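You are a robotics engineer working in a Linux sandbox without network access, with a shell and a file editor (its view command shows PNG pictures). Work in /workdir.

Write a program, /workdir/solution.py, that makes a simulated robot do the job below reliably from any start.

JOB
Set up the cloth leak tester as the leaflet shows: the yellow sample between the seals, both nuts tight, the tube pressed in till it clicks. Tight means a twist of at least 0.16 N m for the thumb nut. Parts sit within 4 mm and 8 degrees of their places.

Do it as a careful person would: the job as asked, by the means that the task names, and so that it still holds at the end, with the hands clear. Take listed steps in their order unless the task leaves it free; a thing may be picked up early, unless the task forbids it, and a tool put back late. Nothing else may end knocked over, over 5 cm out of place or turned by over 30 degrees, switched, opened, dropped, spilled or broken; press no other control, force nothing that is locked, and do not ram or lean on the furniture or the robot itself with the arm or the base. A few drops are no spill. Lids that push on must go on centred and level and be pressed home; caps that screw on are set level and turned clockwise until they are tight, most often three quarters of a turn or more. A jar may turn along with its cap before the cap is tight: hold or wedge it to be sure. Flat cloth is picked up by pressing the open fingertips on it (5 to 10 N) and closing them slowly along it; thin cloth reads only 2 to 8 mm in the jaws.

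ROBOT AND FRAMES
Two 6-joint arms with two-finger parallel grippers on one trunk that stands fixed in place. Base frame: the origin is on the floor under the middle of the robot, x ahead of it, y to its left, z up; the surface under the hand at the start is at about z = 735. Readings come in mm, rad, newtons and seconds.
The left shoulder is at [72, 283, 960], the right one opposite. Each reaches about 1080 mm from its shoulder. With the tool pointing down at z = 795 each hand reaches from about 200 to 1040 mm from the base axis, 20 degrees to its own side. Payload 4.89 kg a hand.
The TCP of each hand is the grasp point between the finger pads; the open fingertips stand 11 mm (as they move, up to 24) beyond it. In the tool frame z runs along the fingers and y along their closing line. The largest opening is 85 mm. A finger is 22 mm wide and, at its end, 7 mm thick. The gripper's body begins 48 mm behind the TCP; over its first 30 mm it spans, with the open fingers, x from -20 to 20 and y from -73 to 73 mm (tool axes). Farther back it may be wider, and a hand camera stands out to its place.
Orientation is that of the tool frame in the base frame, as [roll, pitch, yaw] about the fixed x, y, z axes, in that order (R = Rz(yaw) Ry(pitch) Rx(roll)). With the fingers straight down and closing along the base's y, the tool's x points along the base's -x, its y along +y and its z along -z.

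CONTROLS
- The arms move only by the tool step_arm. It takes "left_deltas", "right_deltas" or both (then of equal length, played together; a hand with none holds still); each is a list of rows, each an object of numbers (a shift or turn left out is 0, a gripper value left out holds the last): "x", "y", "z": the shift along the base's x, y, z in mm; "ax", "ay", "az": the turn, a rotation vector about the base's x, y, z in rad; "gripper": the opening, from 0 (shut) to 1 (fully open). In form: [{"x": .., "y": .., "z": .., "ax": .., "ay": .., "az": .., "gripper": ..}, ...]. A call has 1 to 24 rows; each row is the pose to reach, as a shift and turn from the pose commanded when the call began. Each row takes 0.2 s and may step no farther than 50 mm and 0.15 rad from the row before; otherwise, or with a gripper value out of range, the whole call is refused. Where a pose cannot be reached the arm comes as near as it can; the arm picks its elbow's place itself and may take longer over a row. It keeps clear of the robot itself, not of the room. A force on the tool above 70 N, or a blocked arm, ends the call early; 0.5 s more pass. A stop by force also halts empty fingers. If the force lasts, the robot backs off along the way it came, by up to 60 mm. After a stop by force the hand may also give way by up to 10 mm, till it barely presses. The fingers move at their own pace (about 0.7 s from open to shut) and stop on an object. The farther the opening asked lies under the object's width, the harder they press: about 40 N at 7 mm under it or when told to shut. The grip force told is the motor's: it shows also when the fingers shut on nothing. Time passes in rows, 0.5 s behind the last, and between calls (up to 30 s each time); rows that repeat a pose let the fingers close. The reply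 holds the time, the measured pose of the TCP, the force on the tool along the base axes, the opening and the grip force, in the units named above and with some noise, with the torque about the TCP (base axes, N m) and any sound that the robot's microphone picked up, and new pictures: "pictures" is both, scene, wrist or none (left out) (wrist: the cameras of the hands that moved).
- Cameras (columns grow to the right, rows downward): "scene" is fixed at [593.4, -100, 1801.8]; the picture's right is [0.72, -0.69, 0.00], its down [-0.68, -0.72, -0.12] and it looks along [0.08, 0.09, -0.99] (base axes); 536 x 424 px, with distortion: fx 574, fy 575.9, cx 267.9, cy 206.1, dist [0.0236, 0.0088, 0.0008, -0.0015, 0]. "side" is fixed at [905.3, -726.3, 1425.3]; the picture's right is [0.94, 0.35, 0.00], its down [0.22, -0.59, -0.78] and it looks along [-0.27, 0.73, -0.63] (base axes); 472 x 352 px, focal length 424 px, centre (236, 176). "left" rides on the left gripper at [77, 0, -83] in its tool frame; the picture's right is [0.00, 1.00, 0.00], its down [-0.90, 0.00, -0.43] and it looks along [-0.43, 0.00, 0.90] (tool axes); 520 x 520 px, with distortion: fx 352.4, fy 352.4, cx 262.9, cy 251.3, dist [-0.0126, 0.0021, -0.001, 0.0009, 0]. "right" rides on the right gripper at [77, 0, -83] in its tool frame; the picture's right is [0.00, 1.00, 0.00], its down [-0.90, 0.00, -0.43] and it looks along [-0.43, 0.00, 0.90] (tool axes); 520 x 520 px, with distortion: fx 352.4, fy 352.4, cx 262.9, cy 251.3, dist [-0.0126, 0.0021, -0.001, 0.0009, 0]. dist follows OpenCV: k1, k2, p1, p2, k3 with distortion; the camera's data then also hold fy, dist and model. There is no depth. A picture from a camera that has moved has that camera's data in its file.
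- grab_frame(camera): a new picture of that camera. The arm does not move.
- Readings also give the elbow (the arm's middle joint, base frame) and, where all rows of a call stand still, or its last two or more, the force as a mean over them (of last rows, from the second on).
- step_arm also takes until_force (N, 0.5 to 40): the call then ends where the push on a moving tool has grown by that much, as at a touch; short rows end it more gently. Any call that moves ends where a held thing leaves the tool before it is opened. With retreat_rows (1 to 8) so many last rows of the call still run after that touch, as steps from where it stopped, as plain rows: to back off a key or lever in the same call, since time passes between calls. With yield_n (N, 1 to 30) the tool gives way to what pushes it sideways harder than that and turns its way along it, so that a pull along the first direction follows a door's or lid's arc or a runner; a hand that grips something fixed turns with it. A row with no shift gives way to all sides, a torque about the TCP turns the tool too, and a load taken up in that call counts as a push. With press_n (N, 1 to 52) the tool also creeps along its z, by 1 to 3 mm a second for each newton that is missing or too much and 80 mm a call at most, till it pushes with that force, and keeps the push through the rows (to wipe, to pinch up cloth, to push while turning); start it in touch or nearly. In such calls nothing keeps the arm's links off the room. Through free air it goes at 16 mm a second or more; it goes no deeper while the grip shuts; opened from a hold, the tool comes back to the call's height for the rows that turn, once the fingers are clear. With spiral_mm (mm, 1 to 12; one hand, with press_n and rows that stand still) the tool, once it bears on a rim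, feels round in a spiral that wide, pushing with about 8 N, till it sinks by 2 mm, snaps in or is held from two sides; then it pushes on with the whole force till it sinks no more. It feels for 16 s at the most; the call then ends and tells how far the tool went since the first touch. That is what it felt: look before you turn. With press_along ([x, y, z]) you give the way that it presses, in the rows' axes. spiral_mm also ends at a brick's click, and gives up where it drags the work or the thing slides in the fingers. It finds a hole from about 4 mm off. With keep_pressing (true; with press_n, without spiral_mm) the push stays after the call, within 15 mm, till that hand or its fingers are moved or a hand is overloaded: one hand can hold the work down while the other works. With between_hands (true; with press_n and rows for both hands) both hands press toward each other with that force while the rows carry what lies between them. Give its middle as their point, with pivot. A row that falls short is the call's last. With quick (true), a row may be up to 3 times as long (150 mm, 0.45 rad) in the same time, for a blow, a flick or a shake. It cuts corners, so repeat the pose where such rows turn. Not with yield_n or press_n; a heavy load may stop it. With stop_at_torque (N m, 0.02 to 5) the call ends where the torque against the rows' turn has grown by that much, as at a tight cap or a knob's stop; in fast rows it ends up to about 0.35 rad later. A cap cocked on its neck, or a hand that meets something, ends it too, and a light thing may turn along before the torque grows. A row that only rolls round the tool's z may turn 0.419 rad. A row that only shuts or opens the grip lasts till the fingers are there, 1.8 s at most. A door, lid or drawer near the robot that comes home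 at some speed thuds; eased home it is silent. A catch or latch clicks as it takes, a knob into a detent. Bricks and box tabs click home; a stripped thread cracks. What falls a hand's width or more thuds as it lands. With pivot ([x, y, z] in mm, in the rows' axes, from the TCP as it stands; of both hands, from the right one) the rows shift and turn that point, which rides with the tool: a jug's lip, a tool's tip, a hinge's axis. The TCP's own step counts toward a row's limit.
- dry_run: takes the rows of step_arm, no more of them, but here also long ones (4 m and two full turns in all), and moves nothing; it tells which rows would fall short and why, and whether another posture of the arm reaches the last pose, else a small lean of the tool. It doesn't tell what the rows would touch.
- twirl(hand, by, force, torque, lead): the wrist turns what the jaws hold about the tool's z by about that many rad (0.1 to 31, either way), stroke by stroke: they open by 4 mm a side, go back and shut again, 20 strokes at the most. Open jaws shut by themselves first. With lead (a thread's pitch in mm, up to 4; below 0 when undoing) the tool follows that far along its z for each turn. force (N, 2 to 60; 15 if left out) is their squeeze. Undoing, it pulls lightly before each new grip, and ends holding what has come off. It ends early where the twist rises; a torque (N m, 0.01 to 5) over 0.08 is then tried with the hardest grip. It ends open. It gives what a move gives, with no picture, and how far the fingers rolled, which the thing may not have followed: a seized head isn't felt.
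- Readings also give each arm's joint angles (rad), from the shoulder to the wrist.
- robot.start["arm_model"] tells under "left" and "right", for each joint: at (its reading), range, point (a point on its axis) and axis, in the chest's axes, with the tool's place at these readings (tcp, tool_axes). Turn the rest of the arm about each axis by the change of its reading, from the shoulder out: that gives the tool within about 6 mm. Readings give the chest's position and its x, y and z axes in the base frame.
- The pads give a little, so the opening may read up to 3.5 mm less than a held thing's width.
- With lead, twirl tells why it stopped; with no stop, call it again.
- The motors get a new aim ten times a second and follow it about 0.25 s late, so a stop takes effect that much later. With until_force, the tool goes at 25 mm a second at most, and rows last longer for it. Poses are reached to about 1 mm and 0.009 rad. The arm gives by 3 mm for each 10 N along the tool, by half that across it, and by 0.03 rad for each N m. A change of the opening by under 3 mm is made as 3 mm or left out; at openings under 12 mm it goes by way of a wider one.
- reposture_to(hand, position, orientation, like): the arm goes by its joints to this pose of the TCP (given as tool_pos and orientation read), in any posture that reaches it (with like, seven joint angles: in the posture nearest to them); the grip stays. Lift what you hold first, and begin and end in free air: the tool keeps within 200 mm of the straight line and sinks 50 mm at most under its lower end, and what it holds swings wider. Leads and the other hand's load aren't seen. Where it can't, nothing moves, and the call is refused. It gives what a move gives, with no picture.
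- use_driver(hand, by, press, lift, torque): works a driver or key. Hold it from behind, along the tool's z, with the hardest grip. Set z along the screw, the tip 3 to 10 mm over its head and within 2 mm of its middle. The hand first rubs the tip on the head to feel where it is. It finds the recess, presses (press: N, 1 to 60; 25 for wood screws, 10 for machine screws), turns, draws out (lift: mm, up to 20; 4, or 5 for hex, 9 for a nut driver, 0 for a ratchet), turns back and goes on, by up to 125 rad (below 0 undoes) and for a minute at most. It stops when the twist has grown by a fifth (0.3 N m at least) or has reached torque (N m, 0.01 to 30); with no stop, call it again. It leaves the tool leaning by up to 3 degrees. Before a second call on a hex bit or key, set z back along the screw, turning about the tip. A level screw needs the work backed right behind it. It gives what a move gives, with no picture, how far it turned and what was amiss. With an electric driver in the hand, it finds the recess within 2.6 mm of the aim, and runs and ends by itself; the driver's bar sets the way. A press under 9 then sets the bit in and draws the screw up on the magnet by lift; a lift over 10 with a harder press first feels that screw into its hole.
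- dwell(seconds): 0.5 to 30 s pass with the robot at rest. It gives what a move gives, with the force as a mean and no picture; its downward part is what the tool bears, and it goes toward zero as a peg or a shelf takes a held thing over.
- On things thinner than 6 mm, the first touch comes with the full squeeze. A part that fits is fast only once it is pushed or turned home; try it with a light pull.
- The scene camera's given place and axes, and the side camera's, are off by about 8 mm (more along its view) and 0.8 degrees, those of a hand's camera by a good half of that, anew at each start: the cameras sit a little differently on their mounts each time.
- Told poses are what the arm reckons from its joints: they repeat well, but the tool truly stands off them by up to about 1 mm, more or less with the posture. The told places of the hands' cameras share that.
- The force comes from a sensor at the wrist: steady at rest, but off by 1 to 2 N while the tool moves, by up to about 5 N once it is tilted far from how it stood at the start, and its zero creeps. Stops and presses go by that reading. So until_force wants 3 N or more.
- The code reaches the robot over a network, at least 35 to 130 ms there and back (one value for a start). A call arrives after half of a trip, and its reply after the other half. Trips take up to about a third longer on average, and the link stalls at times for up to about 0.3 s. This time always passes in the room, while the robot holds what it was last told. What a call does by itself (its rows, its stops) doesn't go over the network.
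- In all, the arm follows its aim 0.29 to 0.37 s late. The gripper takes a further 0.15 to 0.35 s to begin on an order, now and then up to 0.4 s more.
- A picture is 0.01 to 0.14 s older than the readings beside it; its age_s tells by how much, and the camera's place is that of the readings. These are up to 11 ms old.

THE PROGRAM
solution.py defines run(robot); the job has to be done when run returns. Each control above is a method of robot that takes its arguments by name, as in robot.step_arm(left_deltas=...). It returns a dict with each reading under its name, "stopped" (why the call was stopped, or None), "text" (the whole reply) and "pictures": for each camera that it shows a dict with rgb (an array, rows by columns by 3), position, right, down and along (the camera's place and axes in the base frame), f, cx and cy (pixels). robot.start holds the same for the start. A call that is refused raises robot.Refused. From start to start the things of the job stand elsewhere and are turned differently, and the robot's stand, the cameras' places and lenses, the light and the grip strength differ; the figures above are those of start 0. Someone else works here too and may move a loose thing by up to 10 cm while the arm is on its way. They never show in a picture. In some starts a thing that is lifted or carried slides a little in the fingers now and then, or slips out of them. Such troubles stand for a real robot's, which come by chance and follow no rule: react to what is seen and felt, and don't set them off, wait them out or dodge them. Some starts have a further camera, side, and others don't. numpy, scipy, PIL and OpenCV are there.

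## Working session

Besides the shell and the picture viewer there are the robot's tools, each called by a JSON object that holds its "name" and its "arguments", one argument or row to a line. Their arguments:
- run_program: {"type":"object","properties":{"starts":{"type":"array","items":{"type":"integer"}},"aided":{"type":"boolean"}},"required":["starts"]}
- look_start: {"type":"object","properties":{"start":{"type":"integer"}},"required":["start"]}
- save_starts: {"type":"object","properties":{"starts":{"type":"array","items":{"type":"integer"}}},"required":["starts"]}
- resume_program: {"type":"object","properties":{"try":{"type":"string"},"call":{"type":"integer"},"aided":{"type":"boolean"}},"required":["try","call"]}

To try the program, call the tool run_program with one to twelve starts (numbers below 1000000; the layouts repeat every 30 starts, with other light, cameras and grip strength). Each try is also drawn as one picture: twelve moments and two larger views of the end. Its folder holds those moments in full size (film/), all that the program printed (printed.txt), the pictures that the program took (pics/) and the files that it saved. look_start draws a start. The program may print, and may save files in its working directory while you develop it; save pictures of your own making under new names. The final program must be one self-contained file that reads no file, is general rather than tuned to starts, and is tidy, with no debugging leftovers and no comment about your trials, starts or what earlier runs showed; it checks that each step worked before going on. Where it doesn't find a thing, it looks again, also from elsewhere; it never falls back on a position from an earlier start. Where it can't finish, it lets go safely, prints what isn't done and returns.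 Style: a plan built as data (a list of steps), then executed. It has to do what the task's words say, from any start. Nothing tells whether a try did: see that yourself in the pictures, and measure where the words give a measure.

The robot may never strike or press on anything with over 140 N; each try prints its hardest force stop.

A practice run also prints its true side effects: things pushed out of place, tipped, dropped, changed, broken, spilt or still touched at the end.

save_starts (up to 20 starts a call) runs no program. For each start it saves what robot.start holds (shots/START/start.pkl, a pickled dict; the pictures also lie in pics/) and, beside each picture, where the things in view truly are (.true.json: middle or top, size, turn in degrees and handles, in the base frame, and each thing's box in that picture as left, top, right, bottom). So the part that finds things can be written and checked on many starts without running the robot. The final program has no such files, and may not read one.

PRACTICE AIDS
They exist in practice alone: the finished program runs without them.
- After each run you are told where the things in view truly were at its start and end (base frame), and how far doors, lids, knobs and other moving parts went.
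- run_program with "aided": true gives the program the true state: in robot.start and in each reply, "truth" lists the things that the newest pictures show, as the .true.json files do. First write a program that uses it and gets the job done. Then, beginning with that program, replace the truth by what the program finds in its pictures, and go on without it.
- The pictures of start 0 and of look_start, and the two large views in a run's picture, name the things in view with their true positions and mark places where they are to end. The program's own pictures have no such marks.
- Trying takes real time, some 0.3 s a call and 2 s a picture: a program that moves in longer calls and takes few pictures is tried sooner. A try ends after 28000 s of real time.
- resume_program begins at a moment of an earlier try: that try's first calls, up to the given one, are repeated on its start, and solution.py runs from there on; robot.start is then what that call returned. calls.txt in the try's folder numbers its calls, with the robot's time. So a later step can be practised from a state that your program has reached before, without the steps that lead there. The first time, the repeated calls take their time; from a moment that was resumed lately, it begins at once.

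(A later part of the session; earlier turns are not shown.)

```bash
cd /workdir && cat src/70_job.py src/80_run.py
```

```text
# ---------------------------------------------------------------------------------------- the plan

@dataclass(frozen=True)
class Step:
    action: str         # the method of Job that carries it out
    part: str
    shape: Shape
    host: str           # what the part goes onto
    seat: tuple         # where its foot ends up, in the host's frame
    depth: float        # how far it is guided before it gets there
    slack: float = 2.5  # how far above its seat it may be left by this step
    drop: float = 0     # how far it may sink by itself, if the fingertips touch down before it does
    pecks: int = 1      # at how many spots it is brought down, if it is caught
    spirals: int = 3    # and how often it feels round about at each

    @property
    def rise(self):
        """From how high above its seat the part is brought down."""
        return max(self.depth + 10, 40)


PLAN = [
    Step("put", "cup", CUP, "base", (0, 0, 17), 4.5),
    Step("put", "sleeve 1", SLEEVE, "base", (RODS[0], 0, 15.3), 108),
    Step("put", "sleeve 2", SLEEVE, "base", (RODS[1], 0, 15.3), 108),
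    Step("put", "well plate", WELL_PLATE, "base", (0, 0, 70.5), 52.5),
    Step("put", "seal 1", SEAL, "well plate", (0, 0, 8.5), 21, slack=3.5, drop=2),
    Step("put", "hoop", HOOP, "well plate", (0, 0, 14.7), 15),
    Step("put", "seal 2", SEAL, "well plate", (0, 0, 23.7), 6, slack=3.5, drop=2),
    Step("put", "clamp plate", CLAMP_PLATE, "base", (0, 0, 100.5), 22.5),
    Step("put", "nut 1", NUT, "base", (RODS[0], 0, 108.5), 14.5, slack=11),
    Step("tighten", "nut 1", NUT, "base", (RODS[0], 0, 108.5), 14.5),
    Step("put", "nut 2", NUT, "base", (RODS[1], 0, 108.5), 14.5, slack=11),
    Step("tighten", "nut 2", NUT, "base", (RODS[1], 0, 108.5), 14.5),
    Step("tighten", "nut 1", NUT, "base", (RODS[0], 0, 108.5), 14.5),
    Step("put", "tube", TUBE, "clamp plate", (0, 0, 8.5), 15.5, slack=5, pecks=19, spirals=0),
    Step("press", "tube", TUBE, "clamp plate", (0, 0, 8.5), 15.5),
    Step("put", "funnel", FUNNEL, "tube", (0, 0, 129), 21, slack=3.5),
]
PUTS = {step.part: step for step in PLAN if step.action == "put"}

ATTEMPTS = 10           # at each step
SEARCHES = 3            # for a part that is nowhere to be seen
EASY = 1.3              # up to this cost of a way, the other arm is not asked
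PITCH = 1.25            # of the rods' thread
TIGHT = 0.27            # N m to which the nuts are turned; the job asks for 0.16
PUSHES = (22, 36, 50)   # N with which the tube is pressed, until it clicks
STRAIGHT_DOWN = [0, 0, -1]
PECKS = [spun(Z, (spot + ring / 2) * PI / 3)[:3, 0] * radius
         for ring, radius in enumerate((0, 1.1, 1.9, 2.2)) for spot in range(6 if radius else 1)]


class Job:
    """Carries out the plan with one arm at a time, while the other one is parked out of the way."""

    def __init__(self, robot):
        self.robot, self.world = robot, World()
        self.arm, self.idle = Arm(robot, "right", self.world), Arm(robot, "left", self.world)
        self.seated = {}    # the step that put each part in, and how far above its seat it is

    # ---- the two arms

    def calibrate_camera(self, views, side=0):
        """Finds how the camera of the arm at work sits, from these views of the base and some closer ones."""
        world, base = self.world, self.world.base
        sides = (0, 0.45), (PI / 2, 0), (0, -0.45), (-PI / 2, 0), (3, 0)
        close = self.pictures([(base.middle - 20 * Z, 280, side + yaw, tilt) for yaw, tilt in sides])
        tester = base.topped([world.things[part] for part in self.seated])
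        loose = [thing for thing in world.others("base") if thing.name not in self.seated]
        self.place_tester(base.at(calibrate(tester, views + close, self.arm.mount, loose)))
        self.arm.is_calibrated = True

    def swap(self):
        """Parks the arm at work and brings in the other one."""
        self.arm.travel(PARKED, FULL_OPENING)
        self.arm, self.idle = self.idle, self.arm
        if not self.arm.is_calibrated:
            try:
                self.calibrate_camera(self.pictures([(self.world.base.middle, 420, yaw, 0) for yaw in (0, PI / 2)]))
            except Trouble:
                self.swap()
                self.idle.is_fit = False
                raise

    def choose(self, plan):
        """The way that the plan gives for the arm at work; or for the other one, if it does much better."""
        way = plan(self.arm)
        if not way or way.cost > EASY and self.idle.is_fit:
            other = plan(self.idle)
            if other and (not way or other.cost < way.cost - 0.5):
                self.swap()
                return other
        return way

    # ---- finding things

    def pictures(self, outlooks):
        """Views of targets, each from a distance and a side; those that cannot be taken are left out."""
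        views, ahead = [], turn_of(self.world.board[:3, :3])[2] + PI / 2
        for target, distance, yaw, tilt in outlooks:
            with suppress(NoWay):
                self.arm.travel(self.arm.outlook(target, distance, pointing(ahead + yaw, tilt)), FULL_OPENING)
                views.append(self.arm.look())
        if not views:
            raise NoWay("the camera cannot be brought to look there")
        return views

    def survey(self, number):
        """Views of the whole table, from other places each time."""
        spot = self.world.spot
        if self.arm.side != "right":
            self.swap()
        if number % 2 == 0:
            return self.pictures([(spot(x, 0), 480, 0, 0.1 * number) for x in (-360, -120, 120, 360)])
        places = [(x, -90) for x in (450, 225, 0, -225, -450)] + [(x, 130) for x in (-450, -225, 0, 225, 450)]
        return self.pictures([(spot(x, y), 350, number * PI / 2, 0) for x, y in places])

    def get_bearings(self, attempt):
        """Finds the board, the way the hand camera sits, and the parts."""
        world = self.world
        scenes = [View(self.robot.start["pictures"]["scene"])]
        if attempt:
            self.arm.travel(TUCKED)
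            scenes.append(View(self.robot.grab_frame(camera="scene")["pictures"]["scene"]))
        world.board[:] = find_board(scenes, BOARD_TOP)
        self.idle.travel(PARKED)
        views = self.survey(attempt)
        base = world.search("base", BASE, views, world.spot(0, 20), 60)
        if not base or base.match < MAYBE:
            raise Trouble("the tester's base was not found")
        world.things["base"] = base
        self.calibrate_camera(views, attempt)
        world.board[:] = world.base.pose @ inverse(BASE_ON_BOARD)
        for step in sorted(PUTS.values(), key=lambda step: -step.shape.half.prod()):
            thing = world.find(step.part, step.shape, views)
            if thing:
                world.things[step.part] = thing

    def take_stock(self):
        """Looks again for the parts that are missing or in doubt, so that none is left in the hand's way unknown."""
        for step in PUTS.values():
            thing = self.world.things.get(step.part)
            if thing and thing.match < SURE + 0.08:
                self.world.lose(thing)
        for step in PUTS.values():
            if step.part not in self.world.things:
                with suppress(Trouble):
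                    self.persist(lambda attempt: self.locate(step), 1)

    def look_closely(self, step, around, radius, side):
        """The best guess at a part near a point, seen from three sides. It may be caught on the way to its seat."""
        world = self.world
        around = np.r_[around[:2], world.ground(around[None], step.part)[0] + 15]
        sides = (0, 0.2), (1.9, 0), (-1.9, 0)
        views = self.pictures([(around, 200 + radius, side + yaw, tilt) for yaw, tilt in sides])
        guesses = [world.find(step.part, step.shape, views, around, radius)]
        if step.host in world.things and norm(self.seat(step)[:2, 3] - around[:2]) < radius:
            thing, others = Thing(step.part, step.shape, self.seat(step)), world.others(step.part)
            caught = seek(thing, views, grid(span(3, 1), span(3, 1), np.arange(step.depth + 6)), SEATED, others)
            guesses.append(world.refine(caught, views))
        return best_of(guesses)

    def look_at_leaflet(self, step, radius=130):
        """The best guess at a part that has fallen against the leaflet, on the stretch where it was lost."""
        world = self.world
        foot = world.spot(carry(inverse(world.board), [world.lost[step.part]])[0, 0], BOARD_HALF[1])
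        views = self.pictures([(foot, 200 + radius, yaw, 0) for yaw in (0, 1.9, -1.9)])
        return world.search_propped(step.part, step.shape, views, foot, radius)

    def leads(self, step):
        """Places where a part may be, each with a radius: where it was last, then what shows all over the table."""
        if step.part in self.world.lost:
            yield self.world.lost[step.part], 130
        shun = []
        for number in range(3):
            views = self.survey(number)
            for _ in range(2):
                guess = self.world.find(step.part, step.shape, views, shun=shun)
                if not guess:
                    break
                shun.append(guess.middle)
                yield guess.middle, 50

    def locate(self, step):
        """Follows the leads until one of them is convincing; the more have failed, the less it takes.

        The leaflet comes last, as its print can be mistaken for parts.
        """
        best = None
        for number, (place, radius) in enumerate(self.leads(step)):
            with suppress(NoWay):
                best = best_of([best, self.look_closely(step, place, radius, number)])
            if best and best.match > max(GOOD - 0.04 * number, SURE):
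                break
        if (not best or best.match < SURE) and step.part in self.world.lost:
            best = self.look_at_leaflet(step)
        if not best or best.match < SURE:
            raise Missing(f"the {step.part} is nowhere to be seen")
        self.world.things[step.part] = best

    def follow(self, name, view):
        """Brings a part and its neighbours up to date from a picture; any of them may have been moved."""
        world = self.world
        old = world.things[name]
        thing = world.refine(old, [*old.views, view])
        unmoved = agreement(thing, [view], world.others(name))
        if unmoved < GOOD:
            moved = world.refine(old, [view])
            if moved.match < GOOD:
                moved = best_of([moved, world.find(name, old.shape, [view], old.middle, 120)])
            if unmoved < max(moved.match - 0.2, SURE - 0.08) or thing.match < SURE:
                thing = moved
        if thing.match < SURE:
            world.lose(old)
            raise Trouble(f"the {name} is not where it was")
        world.things[name] = thing
        for other in world.others(name):
            if other.name not in ("base", *self.seated) and norm(other.middle - thing.middle) < 200:
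                if fit(other, [view], RESTING, world.others(other.name)).match < SURE:
                    moved = world.search(other.name, other.shape, [view], thing.middle, 90)
                    if moved and moved.match > GOOD and norm(moved.middle - other.middle) < 120:
                        world.things[other.name] = moved

    # ---- the tester as it grows

    def seat(self, step):
        return self.world.things[step.host].pose @ frame(step.seat)

    def goal(self, step):
        """The pose down to which the hand must be able to bring the part."""
        return shifted(self.seat(step), step.drop * Z)

    def height(self, step, thing):
        """How far the part is above its seat, and how far it is off to the side or out of true there."""
        pose = inverse(self.seat(step)) @ thing.pose
        middle = carry(pose, [thing.shape.middle])[0] - thing.shape.middle
        return middle[2], norm(middle[:2]) + 40 * thing.at(pose).tilt

    def place_tester(self, base):
        self.world.things["base"] = base
        for part, (step, height) in self.seated.items():
            self.world.things[part].pose = self.seat(step) @ frame(height * Z)

    def sight_host(self, step, view):
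        """Brings the tester up to date from a picture, so that the seat is known as this view has it."""
        world, arm = self.world, self.arm
        for name in dict.fromkeys(["base", step.host]):
            others = [other for other in world.others(name) if other.name != step.part]
            others += [arm.held if arm.load else world.things[step.part]]
            seen = fit(world.things[name], [view], STANDING, others, reaches=(3, 2.5, 2, 2))
            if seen.match > SURE and name == "base":
                self.place_tester(seen)
            elif seen.match > SURE:
                world.things[name] = seen

    def review(self, target):
        """Views of a point on the tester from three sides. The tester is sought if it is not where it was."""
        views = self.pictures([(target, 220, yaw, 0.2) for yaw in (0, 1.9, -1.9)])
        base, others = self.world.base, self.world.others("base")
        seen = seek(base, views, grid(span(5, 0.5), span(5, 0.5), [0]), STANDING, others)
        if seen.match < SURE:
            shifts, turns = grid(span(110, 1.5), span(110, 1.5), [0]), grid([0], [0], span(0.4, 0.04))
            seen = seek(base, views, shifts, (3, 3, 0.3, 0.0005, 0.0005, 0.05), others, turns=turns)
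        if seen.match > SURE:
            self.place_tester(seen)
        return views

    def sight_seated(self, step, views):
        """The part as it shows at its seat or a little above it; aside of it, where that suits the pictures better."""
        thing, others = Thing(step.part, step.shape, self.seat(step)), self.world.others(step.part)
        heights = np.arange(-1, max(step.slack, 3) + 1, 0.5)
        centred, aside = (seek(thing, views, grid(span(half, 0.5), span(half, 0.5), heights), SEATED, others,
                               reaches=(3, 2.5, 2, 2)) for half in (0, 2))
        return aside if aside.match > centred.match + 0.07 else centred

    def is_seated(self, step, thing):
        height, offset = self.height(step, thing)
        return -3 < height < step.slack and offset < 4

    def verify(self, step):
        """Looks whether the part sits where it should; from elsewhere too, if the first look leaves doubt."""
        view = self.arm.look()
        self.sight_host(step, view)
        thing = self.sight_seated(step, [view])
        if thing.match < SURE + 0.08 or not self.is_seated(step, thing):
            thing = self.sight_seated(step, self.review(thing.middle))
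        if thing.match < SURE - 0.05 or not self.is_seated(step, thing):
            self.seated.pop(step.part, None)
            self.world.lose(thing)
            raise Trouble(f"the {step.part} does not sit where it should")
        height = self.height(step, thing)[0] if step.slack > 4 else 0
        self.seated[step.part] = step, height
        self.world.things[step.part] = thing.at(self.seat(step) @ frame(height * Z))

    # ---- handling

    def plan_pick(self, step):
        """The way to take the part: for its seat, or else for a rest from which it can be taken anew."""
        world = self.world
        thing = world.unsunk(world.things[step.part])
        aims = [(alike(step.shape, self.goal(step)), step.rise)]
        tilts = [0] + [tilt for tilt in sorted(step.shape.fallen) if 0.5 < tilt < thing.tilt + 0.3]
        aims += [(world.free_rests(thing, rest), 40) for rest in world.rests(step.shape, tilts, 1)]
        for goals, rise in aims:
            way = self.choose(lambda arm: plan_grasp(arm, thing, goals, rise))
            if way:
                return way
        world.lose(thing)
        raise Trouble(f"there is no way to take the {step.part}")

    def approach(self, step):
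        """Brings the hand over the part, and after it if it is not where it was. Gives the way down to it."""
        way = self.plan_pick(step)
        for _ in range(5):
            self.arm.travel(way.lane[-1], FULL_OPENING)
            self.follow(step.part, self.arm.look())
            way = self.plan_pick(step)
            distance, angle = apart(self.arm.pose, way.lane[-1])
            if distance < 12 and angle < 0.15:
                return way
        raise Trouble(f"the {step.part} does not stay in one place")

    def pick_up(self, step):
        way = self.approach(step)
        world, arm, tool = self.world, self.arm, inverse(way.pose) @ way.lane[0]
        world.misses.append(way.lane[0])    # until the part is seen to come along
        if arm.play(through([arm.pose, *way.lane[::-1]], 4.5), way.opening, until_force=8):
            raise Trouble(f"the fingers met something on their way to the {step.part}")
        thing, view, others = Thing(step.part, step.shape.plain, way.pose), arm.look(), world.others(step.part)
        if view.shows(view.outline(thing)[0], others).mean() > 0.15:    # else the grip alone has to tell
            thing = best_of([seek(thing, [view], grid(span(half, 0.5), span(half, 0.5), [0]), FLANKED, others)
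                             for half in (0, 5)])
            if thing.match < SURE - 0.1:
                raise Trouble(f"the {step.part} is not between the fingers")
        grasp = shifted(thing.pose @ tool, -step.shape.sink * Z)
        if apart(arm.pose, grasp)[0] > 0.7:
            arm.glide(grasp, 2)
        offset = (inverse(thing.pose @ tool) @ arm.pose)[:3, 3] * (1, 0, 1)
        arm.rest(step.shape.grip[0] - step.shape.squeeze)
        if not -4.5 < arm.read("width") - step.shape.held_width < 4.5 + step.shape.squash or not arm.is_gripping:
            raise Trouble(f"the fingers did not get the {step.part}")
        arm.load = Thing(step.part, step.shape, inverse(tool @ frame(offset)))
        if arm.play(through([arm.pose, shifted(arm.pose, LIFT * Z)], 8)):
            raise Trouble(f"the {step.part} did not come along")
        world.misses.pop()
        self.sight_load(arm.look())

    def sight_load(self, view):
        """Brings the pose of the part in the fingers up to date, if the picture shows it well enough."""
        arm, shape = self.arm, self.arm.load.shape
        held = replace(arm.held, shape=replace(shape, clear=shape is TUBE))
        axes, others = arm.pose[:3, :3], self.world.others(held.name)
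        pivot = arm.pose @ frame((fingertip(arm.opening) - 8) * Z)
        widths = arm.read("width") - np.array([1, 0.2, 1.8]) if shape.squash else [shape.grip[0]]
        squashes = [np.diag([1, width / shape.grip[0], 1, 1]) for width in widths]
        best = (SURE - 0.1, arm.load)
        for angles, slides, doubt in SLIDES:
            swung = pivot @ spun(Y, angles) @ inverse(pivot) @ held.pose
            shifts = grid(slides, [0], slides) @ axes.T
            scores = np.array([scan(held.at(pose @ squashes[0]), [view], shifts) for pose in swung])
            which, shift = np.unravel_index(scores.argmax(), scores.shape)
            for squash in squashes:
                start = held.at(shifted(swung[which], shifts[shift]) @ squash)
                seen = fit(start, [view], doubt, others, axes, (3, 2.5, 2, 2) if doubt is GRIPPED else REACHES)
                pose = seen.pose @ inverse(squash)
                moved = norm(carry(pose, shape.hull) - carry(held.pose, shape.hull)).max()
                merit = seen.match - min(0.008 * moved, 0.15)
                best = max(best, (merit, arm.load.at(inverse(arm.pose) @ pose)), key=lambda pair: pair[0])
            if best[0] > GOOD:
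                break
        arm.load = best[1]

    def lower(self, gap, slow_from=0):
        """Goes straight down from `gap` above a seat until the part touches; slowly where it is likely to."""
        heights = [gap]
        while heights[-1] > -6 or len(heights) < 3:
            heights.append(heights[-1] - (1.2 if heights[-1] < 7 or heights[-1] > slow_from else 4))
        self.arm.play(shifted(self.arm.pose, np.outer(np.array(heights[1:]) - gap, Z)), until_force=6)

    def feel(self, step):
        """Feels the part down into its seat, round about where it is caught on an edge. Tells whether it got there."""
        arm = self.arm
        for spirals in range(step.spirals + 1):
            if spirals:
                arm.rest(press_n=9, spiral_mm=1 + spirals, press_along=STRAIGHT_DOWN)
            self.lower(self.height(step, arm.held)[0], step.depth - 18)
            if spirals or not -2 < self.height(step, arm.held)[0] < step.slack - 0.5:
                self.sight_load(arm.look())
            height, offset = self.height(step, arm.held)
            if height < step.slack - 0.5 or offset > 5:
                break
        return height < step.slack - 0.5

    def insert(self, step, way):
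        """Lines the part up over its seat and brings it down, each time a little aside of the try before.

        Tells whether it got there; if not, the part is over its seat again.
        """
        arm, turn_in_seat, over = self.arm, inverse(self.goal(step)) @ way.pose, (step.depth + 3) * Z
        start = self.line_up(step) @ turn_in_seat @ inverse(arm.load.pose)
        distance, angle = apart(way.lane[0], shifted(start, step.drop * Z))
        if distance > 7 or angle > 0.06:
            return False
        arm.glide(shifted(start, over), 4)
        for aside in PECKS[:step.pecks]:
            miss = (self.line_up(step) - arm.held.pose @ inverse(turn_in_seat))[:3, 3] + over + aside
            if norm(miss[:2]) > 8:
                break
            if norm(miss[:2]) > 0.2:
                arm.glide(shifted(arm.pose, miss), 2)
            if self.feel(step):
                return True
            arm.rise(max(step.depth + 4 - self.height(step, arm.held)[0], 5))
        arm.rise(way.lane[-1][2, 3] - arm.pose[2, 3])
        return False

    def line_up(self, step):
        """Looks at the part in the fingers and at its seat. Gives the seat."""
        view = self.arm.look()
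        self.sight_load(view)
        self.sight_host(step, view)
        return self.seat(step)

    def deliver(self, step):
        """Takes the part in the fingers to its seat and lets it go there. Tells whether that worked."""
        arm = self.arm
        for _ in range(4):
            way = best_way(arm, arm.load, alike(step.shape, self.goal(step)), inverse(arm.load.pose), step.rise)
            if not way:
                break
            arm.convey(way.lane[-1])
            if self.insert(step, way):
                self.let_go(way)
                return True
        return False

    def let_go(self, way):
        arm = self.arm
        self.world.things[arm.load.name], arm.load = arm.held, None
        arm.rest(way.opening)
        if arm.rise(way.lane[-1][2, 3] - way.lane[0][2, 3]):
            raise Trouble("the hand did not come free")

    def set_down(self):
        """Puts the part in the fingers down on a free place of the board."""
        arm = self.arm
        way = plan_rest(arm)
        if not way:
            raise Trouble(f"there is no place to put the {arm.load.name} down")
        arm.convey(way.lane[-1])
        self.lower(arm.pose[2, 3] - way.lane[0][2, 3])
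        self.let_go(way)

    # ---- the steps

    def put(self, step):
        """Brings the part to its seat, by way of other places and holds where that is needed."""
        self.world.sounds.clear()
        for _ in range(4):
            if not self.arm.load:
                if step.part not in self.world.things:
                    self.locate(step)
                if self.is_seated(step, self.world.things[step.part]):
                    return self.verify(step)
                self.pick_up(step)
            if self.deliver(step):
                return self.verify(step)
            self.set_down()
            self.review(self.seat(step)[:3, 3])
        raise Trouble(f"no hold on the {step.part} gets it to its seat")

    def tighten(self, step):
        """Runs the nut down its rod until it takes the twist, looking after each go how far it has come."""
        nut, hold = self.world.things[step.part], holds(step.shape)[0]
        way = self.choose(lambda arm: best_way(arm, nut, alike(nut.shape, nut.pose), hold.tool, 22))
        if not way:
            raise Trouble(f"the hand cannot get over the {step.part}")
        arm, loose, stopped = self.arm, replace(step, slack=step.depth), None
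        arm.travel(way.lane[-1], way.opening)
        for _ in range(7):
            view = arm.look()
            self.sight_host(step, view)
            nut = self.sight_seated(loose, [view])
            if nut.match < SURE:
                nut = nut.at(self.seat(step) @ frame(self.seated[step.part][1] * Z))
            height = self.height(step, nut)[0]
            self.seated[step.part] = step, height
            if stopped:
                break
            centred = nut.pose[:3, 3] + (max(-height, 0) + hold.tool[2, 3]) * Z
            upright = frame(centred, swing(arm.pose[:3, 2], -Z) @ arm.pose[:3, :3])
            if arm.play(through([arm.pose, upright], 3), until_force=8):
                raise Trouble(f"the fingers met something on their way to the {step.part}")
            angle = float(2 * PI * np.clip(height / PITCH + 1, 1, 4.9))
            stopped = arm.command("twirl", hand=arm.side, by=angle, force=15, torque=TIGHT, lead=PITCH)["stopped"]
        arm.rise(40)
        if not stopped or "twist" not in stopped or height > step.slack:
            raise Trouble(f"the {step.part} did not come tight")
        self.verify(step)

    def press(self, step):
        """Presses on the tube's rim with the fingertips, harder each time, until it clicks."""
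        world, tube = self.world, self.world.things[step.part]
        way = self.choose(lambda arm: plan_press(arm, tube))
        if not way:
            raise Trouble(f"the hand cannot get over the {step.part}")
        arm, touch, rim = self.arm, way.lane[0], [step.shape.height * Z]
        arm.travel(way.lane[-1], way.opening)
        seen = fit(tube, [arm.look()], (1, 1, 0.5, 0.02, 0.02, 0.01), world.others(step.part))
        if seen.match > SURE:
            touch = shifted(touch, (carry(seen.pose, rim) - carry(way.pose, rim))[0])
        arm.glide(shifted(touch, 4 * Z), 4)
        if not arm.play(through([arm.pose, shifted(touch, -5 * Z)], 1), until_force=5):
            raise Trouble(f"the fingers missed the {step.part}")
        for push in PUSHES:
            if not self.has_clicked():
                arm.rest(rows=8, press_n=push, press_along=STRAIGHT_DOWN)
        arm.rise(35)
        arm.rest(FULL_OPENING)
        if not self.has_clicked():
            raise Trouble(f"the {step.part} did not click")
        self.verify(step)

    def has_clicked(self):
        return any("snap" in sound or "click" in sound for sound in self.world.sounds)

    def carry_out(self, step):
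        if step.action != "put" and step.part not in self.seated:
            self.put(PUTS[step.part])
        getattr(self, step.action)(step)

    def recover(self):
        """Gets the hand up and clear, with its part if it still has it."""
        arm = self.arm
        arm.rest(None if arm.load else arm.opening + 12)
        if arm.pose[2, 3] < self.world.board[2, 3] + 330:
            arm.rise(30 if arm.load else 125)

    def persist(self, action, attempts=ATTEMPTS):
        """Tries an action until it works, with the hand brought clear after each failure."""
        searches = 0
        for attempt in range(attempts):
            try:
                return action(attempt)
            except Trouble as trouble:
                print(f"Trouble: {trouble}")
                with suppress(Trouble):
                    self.recover()
                searches += isinstance(trouble, Missing)
                if searches == SEARCHES:
                    break
        raise Trouble("too many attempts have failed")

    def withdraw(self):
        """Puts down what is still in the fingers and takes the hand away from the work."""
        if self.arm.load:
            self.set_down()
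        self.arm.travel(TUCKED, FULL_OPENING)


def run(robot):
    job, left = Job(robot), list(PLAN)
    try:
        job.persist(job.get_bearings)
        job.take_stock()
        while left:
            job.persist(lambda attempt: job.carry_out(left[0]))
            left.pop(0)
    except Trouble:
        print("Not done:", ", ".join(f"{step.action} the {step.part}" for step in left))
    try:
        job.persist(lambda attempt: job.withdraw(), 3)
    except Trouble:
        print("Not done: taking the hand clear")
```

```bash
cd /workdir && cat src/20_shapes.py; cat t52.py; ls runs/034_start274 runs/032_start274 | head -100
```

```text
# ------------------------------------------------------------------------------------------ shapes

def block(half_x, half_y, bottom, top, x=0, y=0):
    """A solid is a box cut down to a ring: x, y, z of its middle, half sizes, outer and inner radius."""
    return x, y, (bottom + top) / 2, half_x, half_y, (top - bottom) / 2, FAR, -FAR


def barrel(radius, bottom, top, bore=-FAR, x=0, y=0, half_y=FAR):
    return x, y, (bottom + top) / 2, radius, min(radius, half_y), (top - bottom) / 2, radius, bore


def arc(radius, z, x=0, start=0, sweep=2 * PI):
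    """An edge is a row of points, each with the direction of the edge there."""
    count = int(np.clip(radius * sweep / 2.5, 14, 48))
    a = start + (np.arange(count) + 0.5) * sweep / count
    return np.c_[x + radius * np.cos(a), radius * np.sin(a), z + 0 * a, -np.sin(a), np.cos(a), 0 * a]


def line(a, b):
    a, b = np.array(a, float), np.array(b, float)
    count = int(np.clip(norm(b - a) / 2.5, 2, 24))
    along = (np.arange(count)[:, None] + 1) / (count + 1)
    return np.c_[a + along * (b - a), np.tile(unit(b - a), (count, 1))]


def rectangle(half_x, half_y, z):
    corners = [(half_x, half_y, z), (-half_x, half_y, z), (-half_x, -half_y, z), (half_x, -half_y, z)]
    return np.vstack([line(corners[i - 1], corners[i]) for i in range(4)])


@dataclass(eq=False)
class Shape:
    """A rigid thing in its own frame: z up, the origin in the middle of its foot."""
    solids: list
    edges: list = ()        # sharp edges
    flanks: list = ()       # round walls with an outline: x, bottom, top, radius below, radius above
    paint: tuple = ()       # its telling colour, and points on it that have that colour
    contrast: float = 7     # the step in grey levels from which on its edges count as clear
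    round: bool = True
    reversible: bool = False
    clear: bool = False     # its far edges show through it, as those of glass do from close by
    fallen: tuple = ()      # tilts at which it comes to rest when it is not upright
    grip: tuple = ()        # width in the jaws, and the heights between which it has that width
    tips: tuple = ()        # heights down to which the fingertips may reach, best first
    sink: float = 0         # how much deeper than that they are pressed when they take it
    squeeze: float = 9      # how far under its width the jaws are driven
    squash: float = 0       # how far it gives way to them
    lean: float = 1.5       # how much is lost for each rad by which the fingers lean

    def __post_init__(self):
        self.solids = np.array(self.solids, float)
        low = (self.solids[:, :3] - self.solids[:, 3:6]).min(0)
        high = (self.solids[:, :3] + self.solids[:, 3:6]).max(0)
        self.middle, self.half, self.height = (low + high) / 2, (high - low) / 2, high[2]
        self.flat = self.half[2] < self.half[0] / 3

    @property
    def held_width(self):
        return self.grip[0] - self.squash - 0.5

    def distance(self, points):
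        """How far the points are outside the shape; never more than the true distance."""
        offset = points[..., None, :] - self.solids[:, :3]
        out = np.abs(offset) - self.solids[:, 3:6]
        radius = np.hypot(offset[..., 0], offset[..., 1])
        opening = np.sqrt(np.maximum(np.maximum(self.solids[:, 7], 0) ** 2 - self.solids[:, 4] ** 2, 0))
        ring = np.maximum(radius - self.solids[:, 6], self.solids[:, 7] - radius)
        ring = np.where(opening > 0, np.maximum(ring, opening - np.abs(offset[..., 0])), ring)
        side = np.hypot(np.maximum(out[..., 0], 0), np.maximum(out[..., 1], 0))
        side = np.maximum(side + np.minimum(out[..., :2].max(-1), 0), ring)
        outside = np.hypot(np.maximum(side, 0), np.maximum(out[..., 2], 0))
        return (outside + np.minimum(np.maximum(side, out[..., 2]), 0)).min(-1)

    def hides(self, points, eye, skin=0.4):
        """Which of the points cannot be seen from the eye, because the shape is in the way."""
        start = points[:, None] - self.solids[:, :3]
        way = (eye - points)[:, None] + 1e-9
        half = self.solids[:, 3:6] - skin
        ends = np.stack([(-half - start) / way, (half - start) / way])
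        enter, leave = np.maximum(ends.min(0).max(-1), 0), np.minimum(ends.max(0).min(-1), 1)
        length = (way[..., :2] ** 2).sum(-1)
        nearest = -(start[..., :2] * way[..., :2]).sum(-1) / length
        miss = (start[..., :2] ** 2).sum(-1) - nearest ** 2 * length
        outer, inner = (np.sqrt(np.maximum(np.maximum(radius, 0) ** 2 - miss, 0) / length)
                        for radius in (self.solids[:, 6] - skin, self.solids[:, 7] + skin))
        enter, leave = np.maximum(enter, nearest - outer), np.minimum(leave, nearest + outer)
        return ((leave > enter) & ((enter < nearest - inner) | (leave > nearest + inner))).any(1)

    def outline(self, eye):
        """The edges and outlines that show from the eye."""
        rows = list(self.edges)
        for x, bottom, top, below, above in self.flanks:
            radius = below + (above - below) * (eye[2] - bottom) / (top - bottom)
            away = np.hypot(eye[0] - x, eye[1])
            if abs(radius) < 0.8 * away:
                for a in np.arctan2(eye[1], eye[0] - x) + np.arccos(radius / away) * np.array([1, -1]):
                    out = np.array([np.cos(a), np.sin(a), 0])
                    rows.append(line(x * X + below * out + bottom * Z, x * X + above * out + top * Z))
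        rows = np.vstack(rows)
        return rows if self.clear else rows[~self.hides(rows[:, :3], eye)]

    def grounded(self, pose):
        """The pose that is turned like this one, with the middle over the origin and the lowest point at its level."""
        pose = frame(rotation=pose[:3, :3]) @ frame(-self.middle)
        return shifted(pose, -carry(pose, self.hull)[:, 2].min() * Z)

    @cached_property
    def plain(self):
        """The shape without its colour, which cannot be judged in the shade of the hand."""
        return replace(self, paint=("any", self.paint[1]))

    @cached_property
    def hull(self):
        """Points that span the outside of the shape."""
        points = []
        for x, y, z, half_x, half_y, half_z, radius, _ in self.solids:
            for level in np.linspace(z - half_z, z + half_z, 2 + int(half_z / 15)):
                rim = rectangle(half_x, half_y, level)[::4] if radius == FAR else arc(radius, level)[::3]
                points.append(rim[:, :3] + (x, y, 0))
        return np.vstack(points)


def spots(*edges):
    return np.vstack(edges)[::2, :3]


RODS = (-58, 58)

BASE = Shape(
    [block(85, 55, 0, 15), barrel(31, 15, 21.5, bore=26)] + [barrel(4, 15, 123, x=x) for x in RODS],
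    [rectangle(84.6, 54.8, 15), arc(31, 21.5), arc(26, 21.5)], [(x, 25, 120, 3.9, 3.9) for x in RODS],
    ("blue", spots(rectangle(74, 44, 15))), round=False)
CUP = Shape(
    [barrel(25, 0, 45, bore=23.2), barrel(25, 0, 2)],
    [arc(25.2, 45), arc(23.2, 45), arc(24.8, 0)], [(0, 0, 45, 24.9, 25.1)],
    ("white", spots(arc(24.2, 45), arc(25, 30), arc(25, 15))), fallen=(0.3, PI / 2, PI),
    grip=(50, 8, 45), tips=(24, 32), squeeze=4)
SLEEVE = Shape(
    [barrel(9.5, 0, 55, bore=4.3)],
    [arc(r, z) for r in (9.4, 4.3) for z in (0, 55)], [(0, 0, 55, 9.4, 9.4)],
    ("black", spots(*(arc(9.5, z) for z in (10, 22, 34, 46)), arc(2.5, 55))), reversible=True,
    fallen=(PI / 2,), grip=(19, 0, 55), tips=(41, 33))
WELL_PLATE = Shape(
    [block(72, 28, 0, 8), barrel(27.7, 8, 29.5, bore=23.5, half_y=19.5)]
    + [barrel(9.5, 8, 29.5, bore=4.4, x=x) for x in RODS],
    [rectangle(72, 28, 0), rectangle(72, 28, 7.8), arc(13.9, 7.8)]
    + [arc(r, 29.5, x) for r in (9.5, 4.4) for x in RODS]
    + [arc(r, 29.5, start=a - 0.75, sweep=1.5) for r in (27.7, 23.5) for a in (0, PI)],
    [(x, 8, 29.5, 9.5, 9.5) for x in RODS],
    ("metal", spots(rectangle(42, 22, 8))), round=False, grip=(56, 0, 8), tips=(-3, 0.8, 4))
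SEAL = Shape(
    [barrel(22, 0, 6, bore=14)], [arc(r, z) for r in (22, 14) for z in (0, 6)], (),
    ("red", spots(arc(18, 6), arc(18, 0))), reversible=True,
    grip=(44, 0, 6), tips=(1, 2.5), sink=1.2, squeeze=21, squash=18, lean=6)
HOOP = Shape(
    [barrel(22, 0, 9)], [arc(r, z) for r in (22.1, 17.8) for z in (0, 9)], (),
    ("yellow", spots(*(arc(r, z) for r in (6, 13) for z in (0, 9)))), reversible=True,
    grip=(44, 0, 9), tips=(1.5, 4), squeeze=5, lean=3)
CLAMP_PLATE = Shape(
    [block(72, 28, 0, 8), barrel(18, 8, 24, bore=13.2)],
    [rectangle(72, 28, 0), rectangle(72, 28, 7.8), arc(18, 23.8), arc(13.2, 23.8), arc(18, 8)]
    + [arc(4.5, 7.8, x) for x in RODS], [(0, 8, 24, 18, 18)],
    ("black", spots(rectangle(42, 22, 8))), round=False, grip=(56, 0, 8), tips=(-3, 0.8, 4))
NUT = Shape(
    [barrel(14.4, 5, 15, bore=4), barrel(8.3, 0, 5, bore=4)],
    [arc(14.2, 15), arc(4, 15), arc(14.2, 5), arc(8.2, 0), arc(4, 0)], [(0, 5, 15, 14.3, 14.3)],
    ("brass", spots(arc(7, 15), arc(11, 15), arc(11, 5))), fallen=(PI, PI / 2),
    grip=(28.5, 5, 15), tips=(4, 5.5, 6.5))
TUBE = Shape(
    [barrel(12.5, 0, 150, bore=9.7)],
    [arc(r, z) for r in (12.4, 9.7) for z in (0, 150)], [(0, z, z + 75, 12.25, 12.25) for z in (0, 75)],
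    ("glass", spots(*(arc(12.5, z) for z in (30, 60, 90, 120)))), contrast=3, reversible=True,
    fallen=(PI / 2,), grip=(25, 0, 150), tips=(125, 135), squeeze=7)
FUNNEL = Shape(
    [barrel(8, 0, 20), barrel(12.4, 20, 24), barrel(27.8, 49, 60, bore=25.8)]
    + [barrel(12 + 0.63 * rise, 24 + rise, 29 + rise) for rise in range(0, 25, 5)],
    [arc(27.8, 60), arc(25.8, 60), arc(7.9, 0)],
    [(0, 0, 20, 8, 8), (0, 24, 49, 12, 27.8), (0, 49, 60, 27.8, 27.8)],
    ("orange", spots(arc(20, 49), arc(27.8, 54), arc(20, 36))), fallen=(1.19, PI),
    grip=(55.6, 49, 60), tips=(44, 48, 50.5), squeeze=5)

# What stands still, in the frame of the work board's top: x along it, y toward the leaflet.
BOARD_HALF = np.array([420, 165])
BOARD_THICK = 10.5
BOARD_TOP = 735 + BOARD_THICK
RAIL_HEIGHT = 8
BASE_ON_BOARD = frame((0, 20, 0))
FURNITURE = Shape(
    [block(*BOARD_HALF, -BOARD_THICK, 0), block(600, 305, -60, -BOARD_THICK, y=100),    # board and table
     block(2000, 50, -700, 1500, y=455), block(110, 45, 200, 350, x=-820, y=375),       # wall and door lever
     block(700, 135, 770, 1500, y=285)]                                                 # wall shelf
    + [block(25, out, 560 + 2 * out, 800, x=x, y=410 - out)                             # its brackets
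       for x in (-455, 455) for out in (25, 50, 75, 100)])
HOLDERS = Shape(
    [barrel(3.5, 0, 25, x=x, y=-110) for x in (-300, -240)]
    + [barrel(9, 0, 25, x=170, y=110), barrel(14, 0, 25, x=270, y=110)]
    + [block(3, 24, 0, RAIL_HEIGHT, x + side, 105) for x in (-330, -245, -160) for side in (-10, 10)]
    + [block(3, 30, 0, RAIL_HEIGHT, x + side) for x in (-230, 230) for side in (-38, 38)])
LEAFLET_THICK = 3
LEAFLET = Shape([block(225, 170, -60, LEAFLET_THICK + 3, y=165)])
LEAFLET_ON_BOARD = frame((0, 178, -BOARD_THICK), turn(0.96 * X))
TRUNK = Shape([block(155, 560, 600, 800, x=25), barrel(60, 800, 1600)])


@dataclass(eq=False)
class Thing:
    name: str
    shape: Shape
    pose: np.ndarray
    match: float = 0        # how well it agreed with the pictures
    views: tuple = ()       # those pictures

    @property
    def middle(self):
        return carry(self.pose, [self.shape.middle])[0]

    def at(self, pose):
        return Thing(self.name, self.shape, pose)

    @property
    def tilt(self):
        """How far it is from upright."""
        tilt = angle_between(self.pose[:3, 2], Z)
        return min(tilt, PI - tilt) if self.shape.reversible else tilt

    @property
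    def settled(self):
        """The thing, turned about its middle to the nearest tilt at which it can rest."""
        axis = self.pose[:3, 2]
        tilts = np.array([0, *self.shape.fallen] + [PI] * self.shape.reversible) - angle_between(axis, Z)
        return self.nudged(np.r_[0, 0, 0, unit(np.cross(Z, axis)) * tilts[np.abs(tilts).argmin()]])

    def nudged(self, step):
        """The thing after a shift and a turn about its middle."""
        return self.at(frame(self.middle + step[:3], turn(step[3:])) @ shifted(self.pose, -self.middle))

    def is_near(self, points, reach):
        """Which of the points are within reach of the box round the thing."""
        out = np.abs((points - self.middle) @ self.pose[:3, :3]) - self.shape.half
        return (out[..., 0] < reach) & (out[..., 1] < reach) & (out[..., 2] < reach)

    def distance(self, points):
        return self.shape.distance(carry(inverse(self.pose), points))

    def hides(self, points, eye):
        local = carry(inverse(self.pose), np.vstack([points, eye]))
        return self.shape.hides(local[:-1], local[-1])

    def topped(self, parts):
        """The thing together with these parts, which stand upright on it."""
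        solids, edges, flanks = [], [], []
        for part in [self, *parts]:
            x, _, z = (inverse(self.pose) @ part.pose)[:3, 3]
            solids += list(part.shape.solids + (x, 0, z, 0, 0, 0, 0, 0))
            edges += [edge + (x, 0, z, 0, 0, 0) for edge in part.shape.edges]
            flanks += [np.add(flank, (x, z, z, 0, 0)) for flank in part.shape.flanks]
        paint = ("any", np.array(solids)[:, :3] + (0, 0, 20)) if parts else self.shape.paint
        return Thing(self.name, Shape(solids, edges, flanks, paint), self.pose)


"""re-run the saved close searches"""
import sys,re,glob,time
from ov import *
np.set_printoptions(suppress=True,precision=1)
pat=sys.argv[1]
for run in sys.argv[2:]:
    part=None; seen=set()
    for line in open(f'{run}/log.txt'):
        m=re.match(r'  -- look_closely \w+ (.*)',line)
        if m: part=m[1].strip(); calls=[]; continue
        m=re.match(r'(\d+)L? t.*pictures',line)
        if m and part: calls.append(int(m[1]))
        m=re.match(r'   found (\S+) \[(.*)\] tilt (\S+)',line)
        if m and part:
            if re.match(pat,part) and float(m[1])>0.5 and (part,m[2][:4]) not in seen:
                seen.add((part,m[2][:4]))
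                L=[load(f'{run}/v{c:03d}.pkl') for c in calls]; views=[l[1] for l in L]; W=L[-1][2]; W.things.pop(part,None)
                old=np.array(m[2].split(),float); t=W.find(part,SH[part],views,W.spot(*old),30)
                same=t and norm(carry(inverse(W.board),[t.middle])[0]-old)<2 and abs(np.degrees(t.tilt)-float(m[3]))<6 and abs(t.match-float(m[1]))<.06
                print(run[-3:],calls[0],part,'old',m[1],old,m[3],'same' if same else 'NEW '+str(t and '%.2f %s %.0f'%(t.match,carry(inverse(W.board),[t.middle])[0],np.degrees(t.tilt))),flush=True)
            part=None
runs/032_start274:
calls.txt
film
film.png
log.txt
pics
printed.txt
solution.py
v004.pkl
v006.pkl
v008.pkl
v010.pkl
v012.pkl
v014.pkl
v016.pkl
v018.pkl
v021.pkl
v023.pkl
v025.pkl
v029.pkl
v031.pkl
v033.pkl
v038.pkl
v040.pkl
v042.pkl
v045.pkl
v048.pkl
v050.pkl
v057.pkl
v059.pkl
v061.pkl
v064.pkl
v067.pkl
v069.pkl
v072.pkl
v075.pkl
v078.pkl
v080.pkl
v082.pkl
v085.pkl
v088.pkl
v090.pkl
v096.pkl
v098.pkl
v100.pkl
v104.pkl
v107.pkl
v109.pkl
v115.pkl
v117.pkl
v119.pkl
v122.pkl
v125.pkl
v127.pkl
v131.pkl
v133.pkl
v135.pkl
v139.pkl
v144.pkl
v146.pkl
v149.pkl
v151.pkl
v153.pkl
v157.pkl
v160.pkl
v162.pkl
v167.pkl
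v169.pkl
v171.pkl
v174.pkl
v177.pkl
v179.pkl
v183.pkl
v186.pkl
v189.pkl
v191.pkl
v193.pkl
v196.pkl
v199.pkl
v201.pkl
v206.pkl
v208.pkl
v211.pkl
v214.pkl
v217.pkl
v219.pkl
v221.pkl
v223.pkl
v227.pkl
v233.pkl
v235.pkl
v238.pkl
v240.pkl
v242.pkl
v244.pkl
v248.pkl
v251.pkl
v253.pkl
v258.pkl
v260.pkl
```

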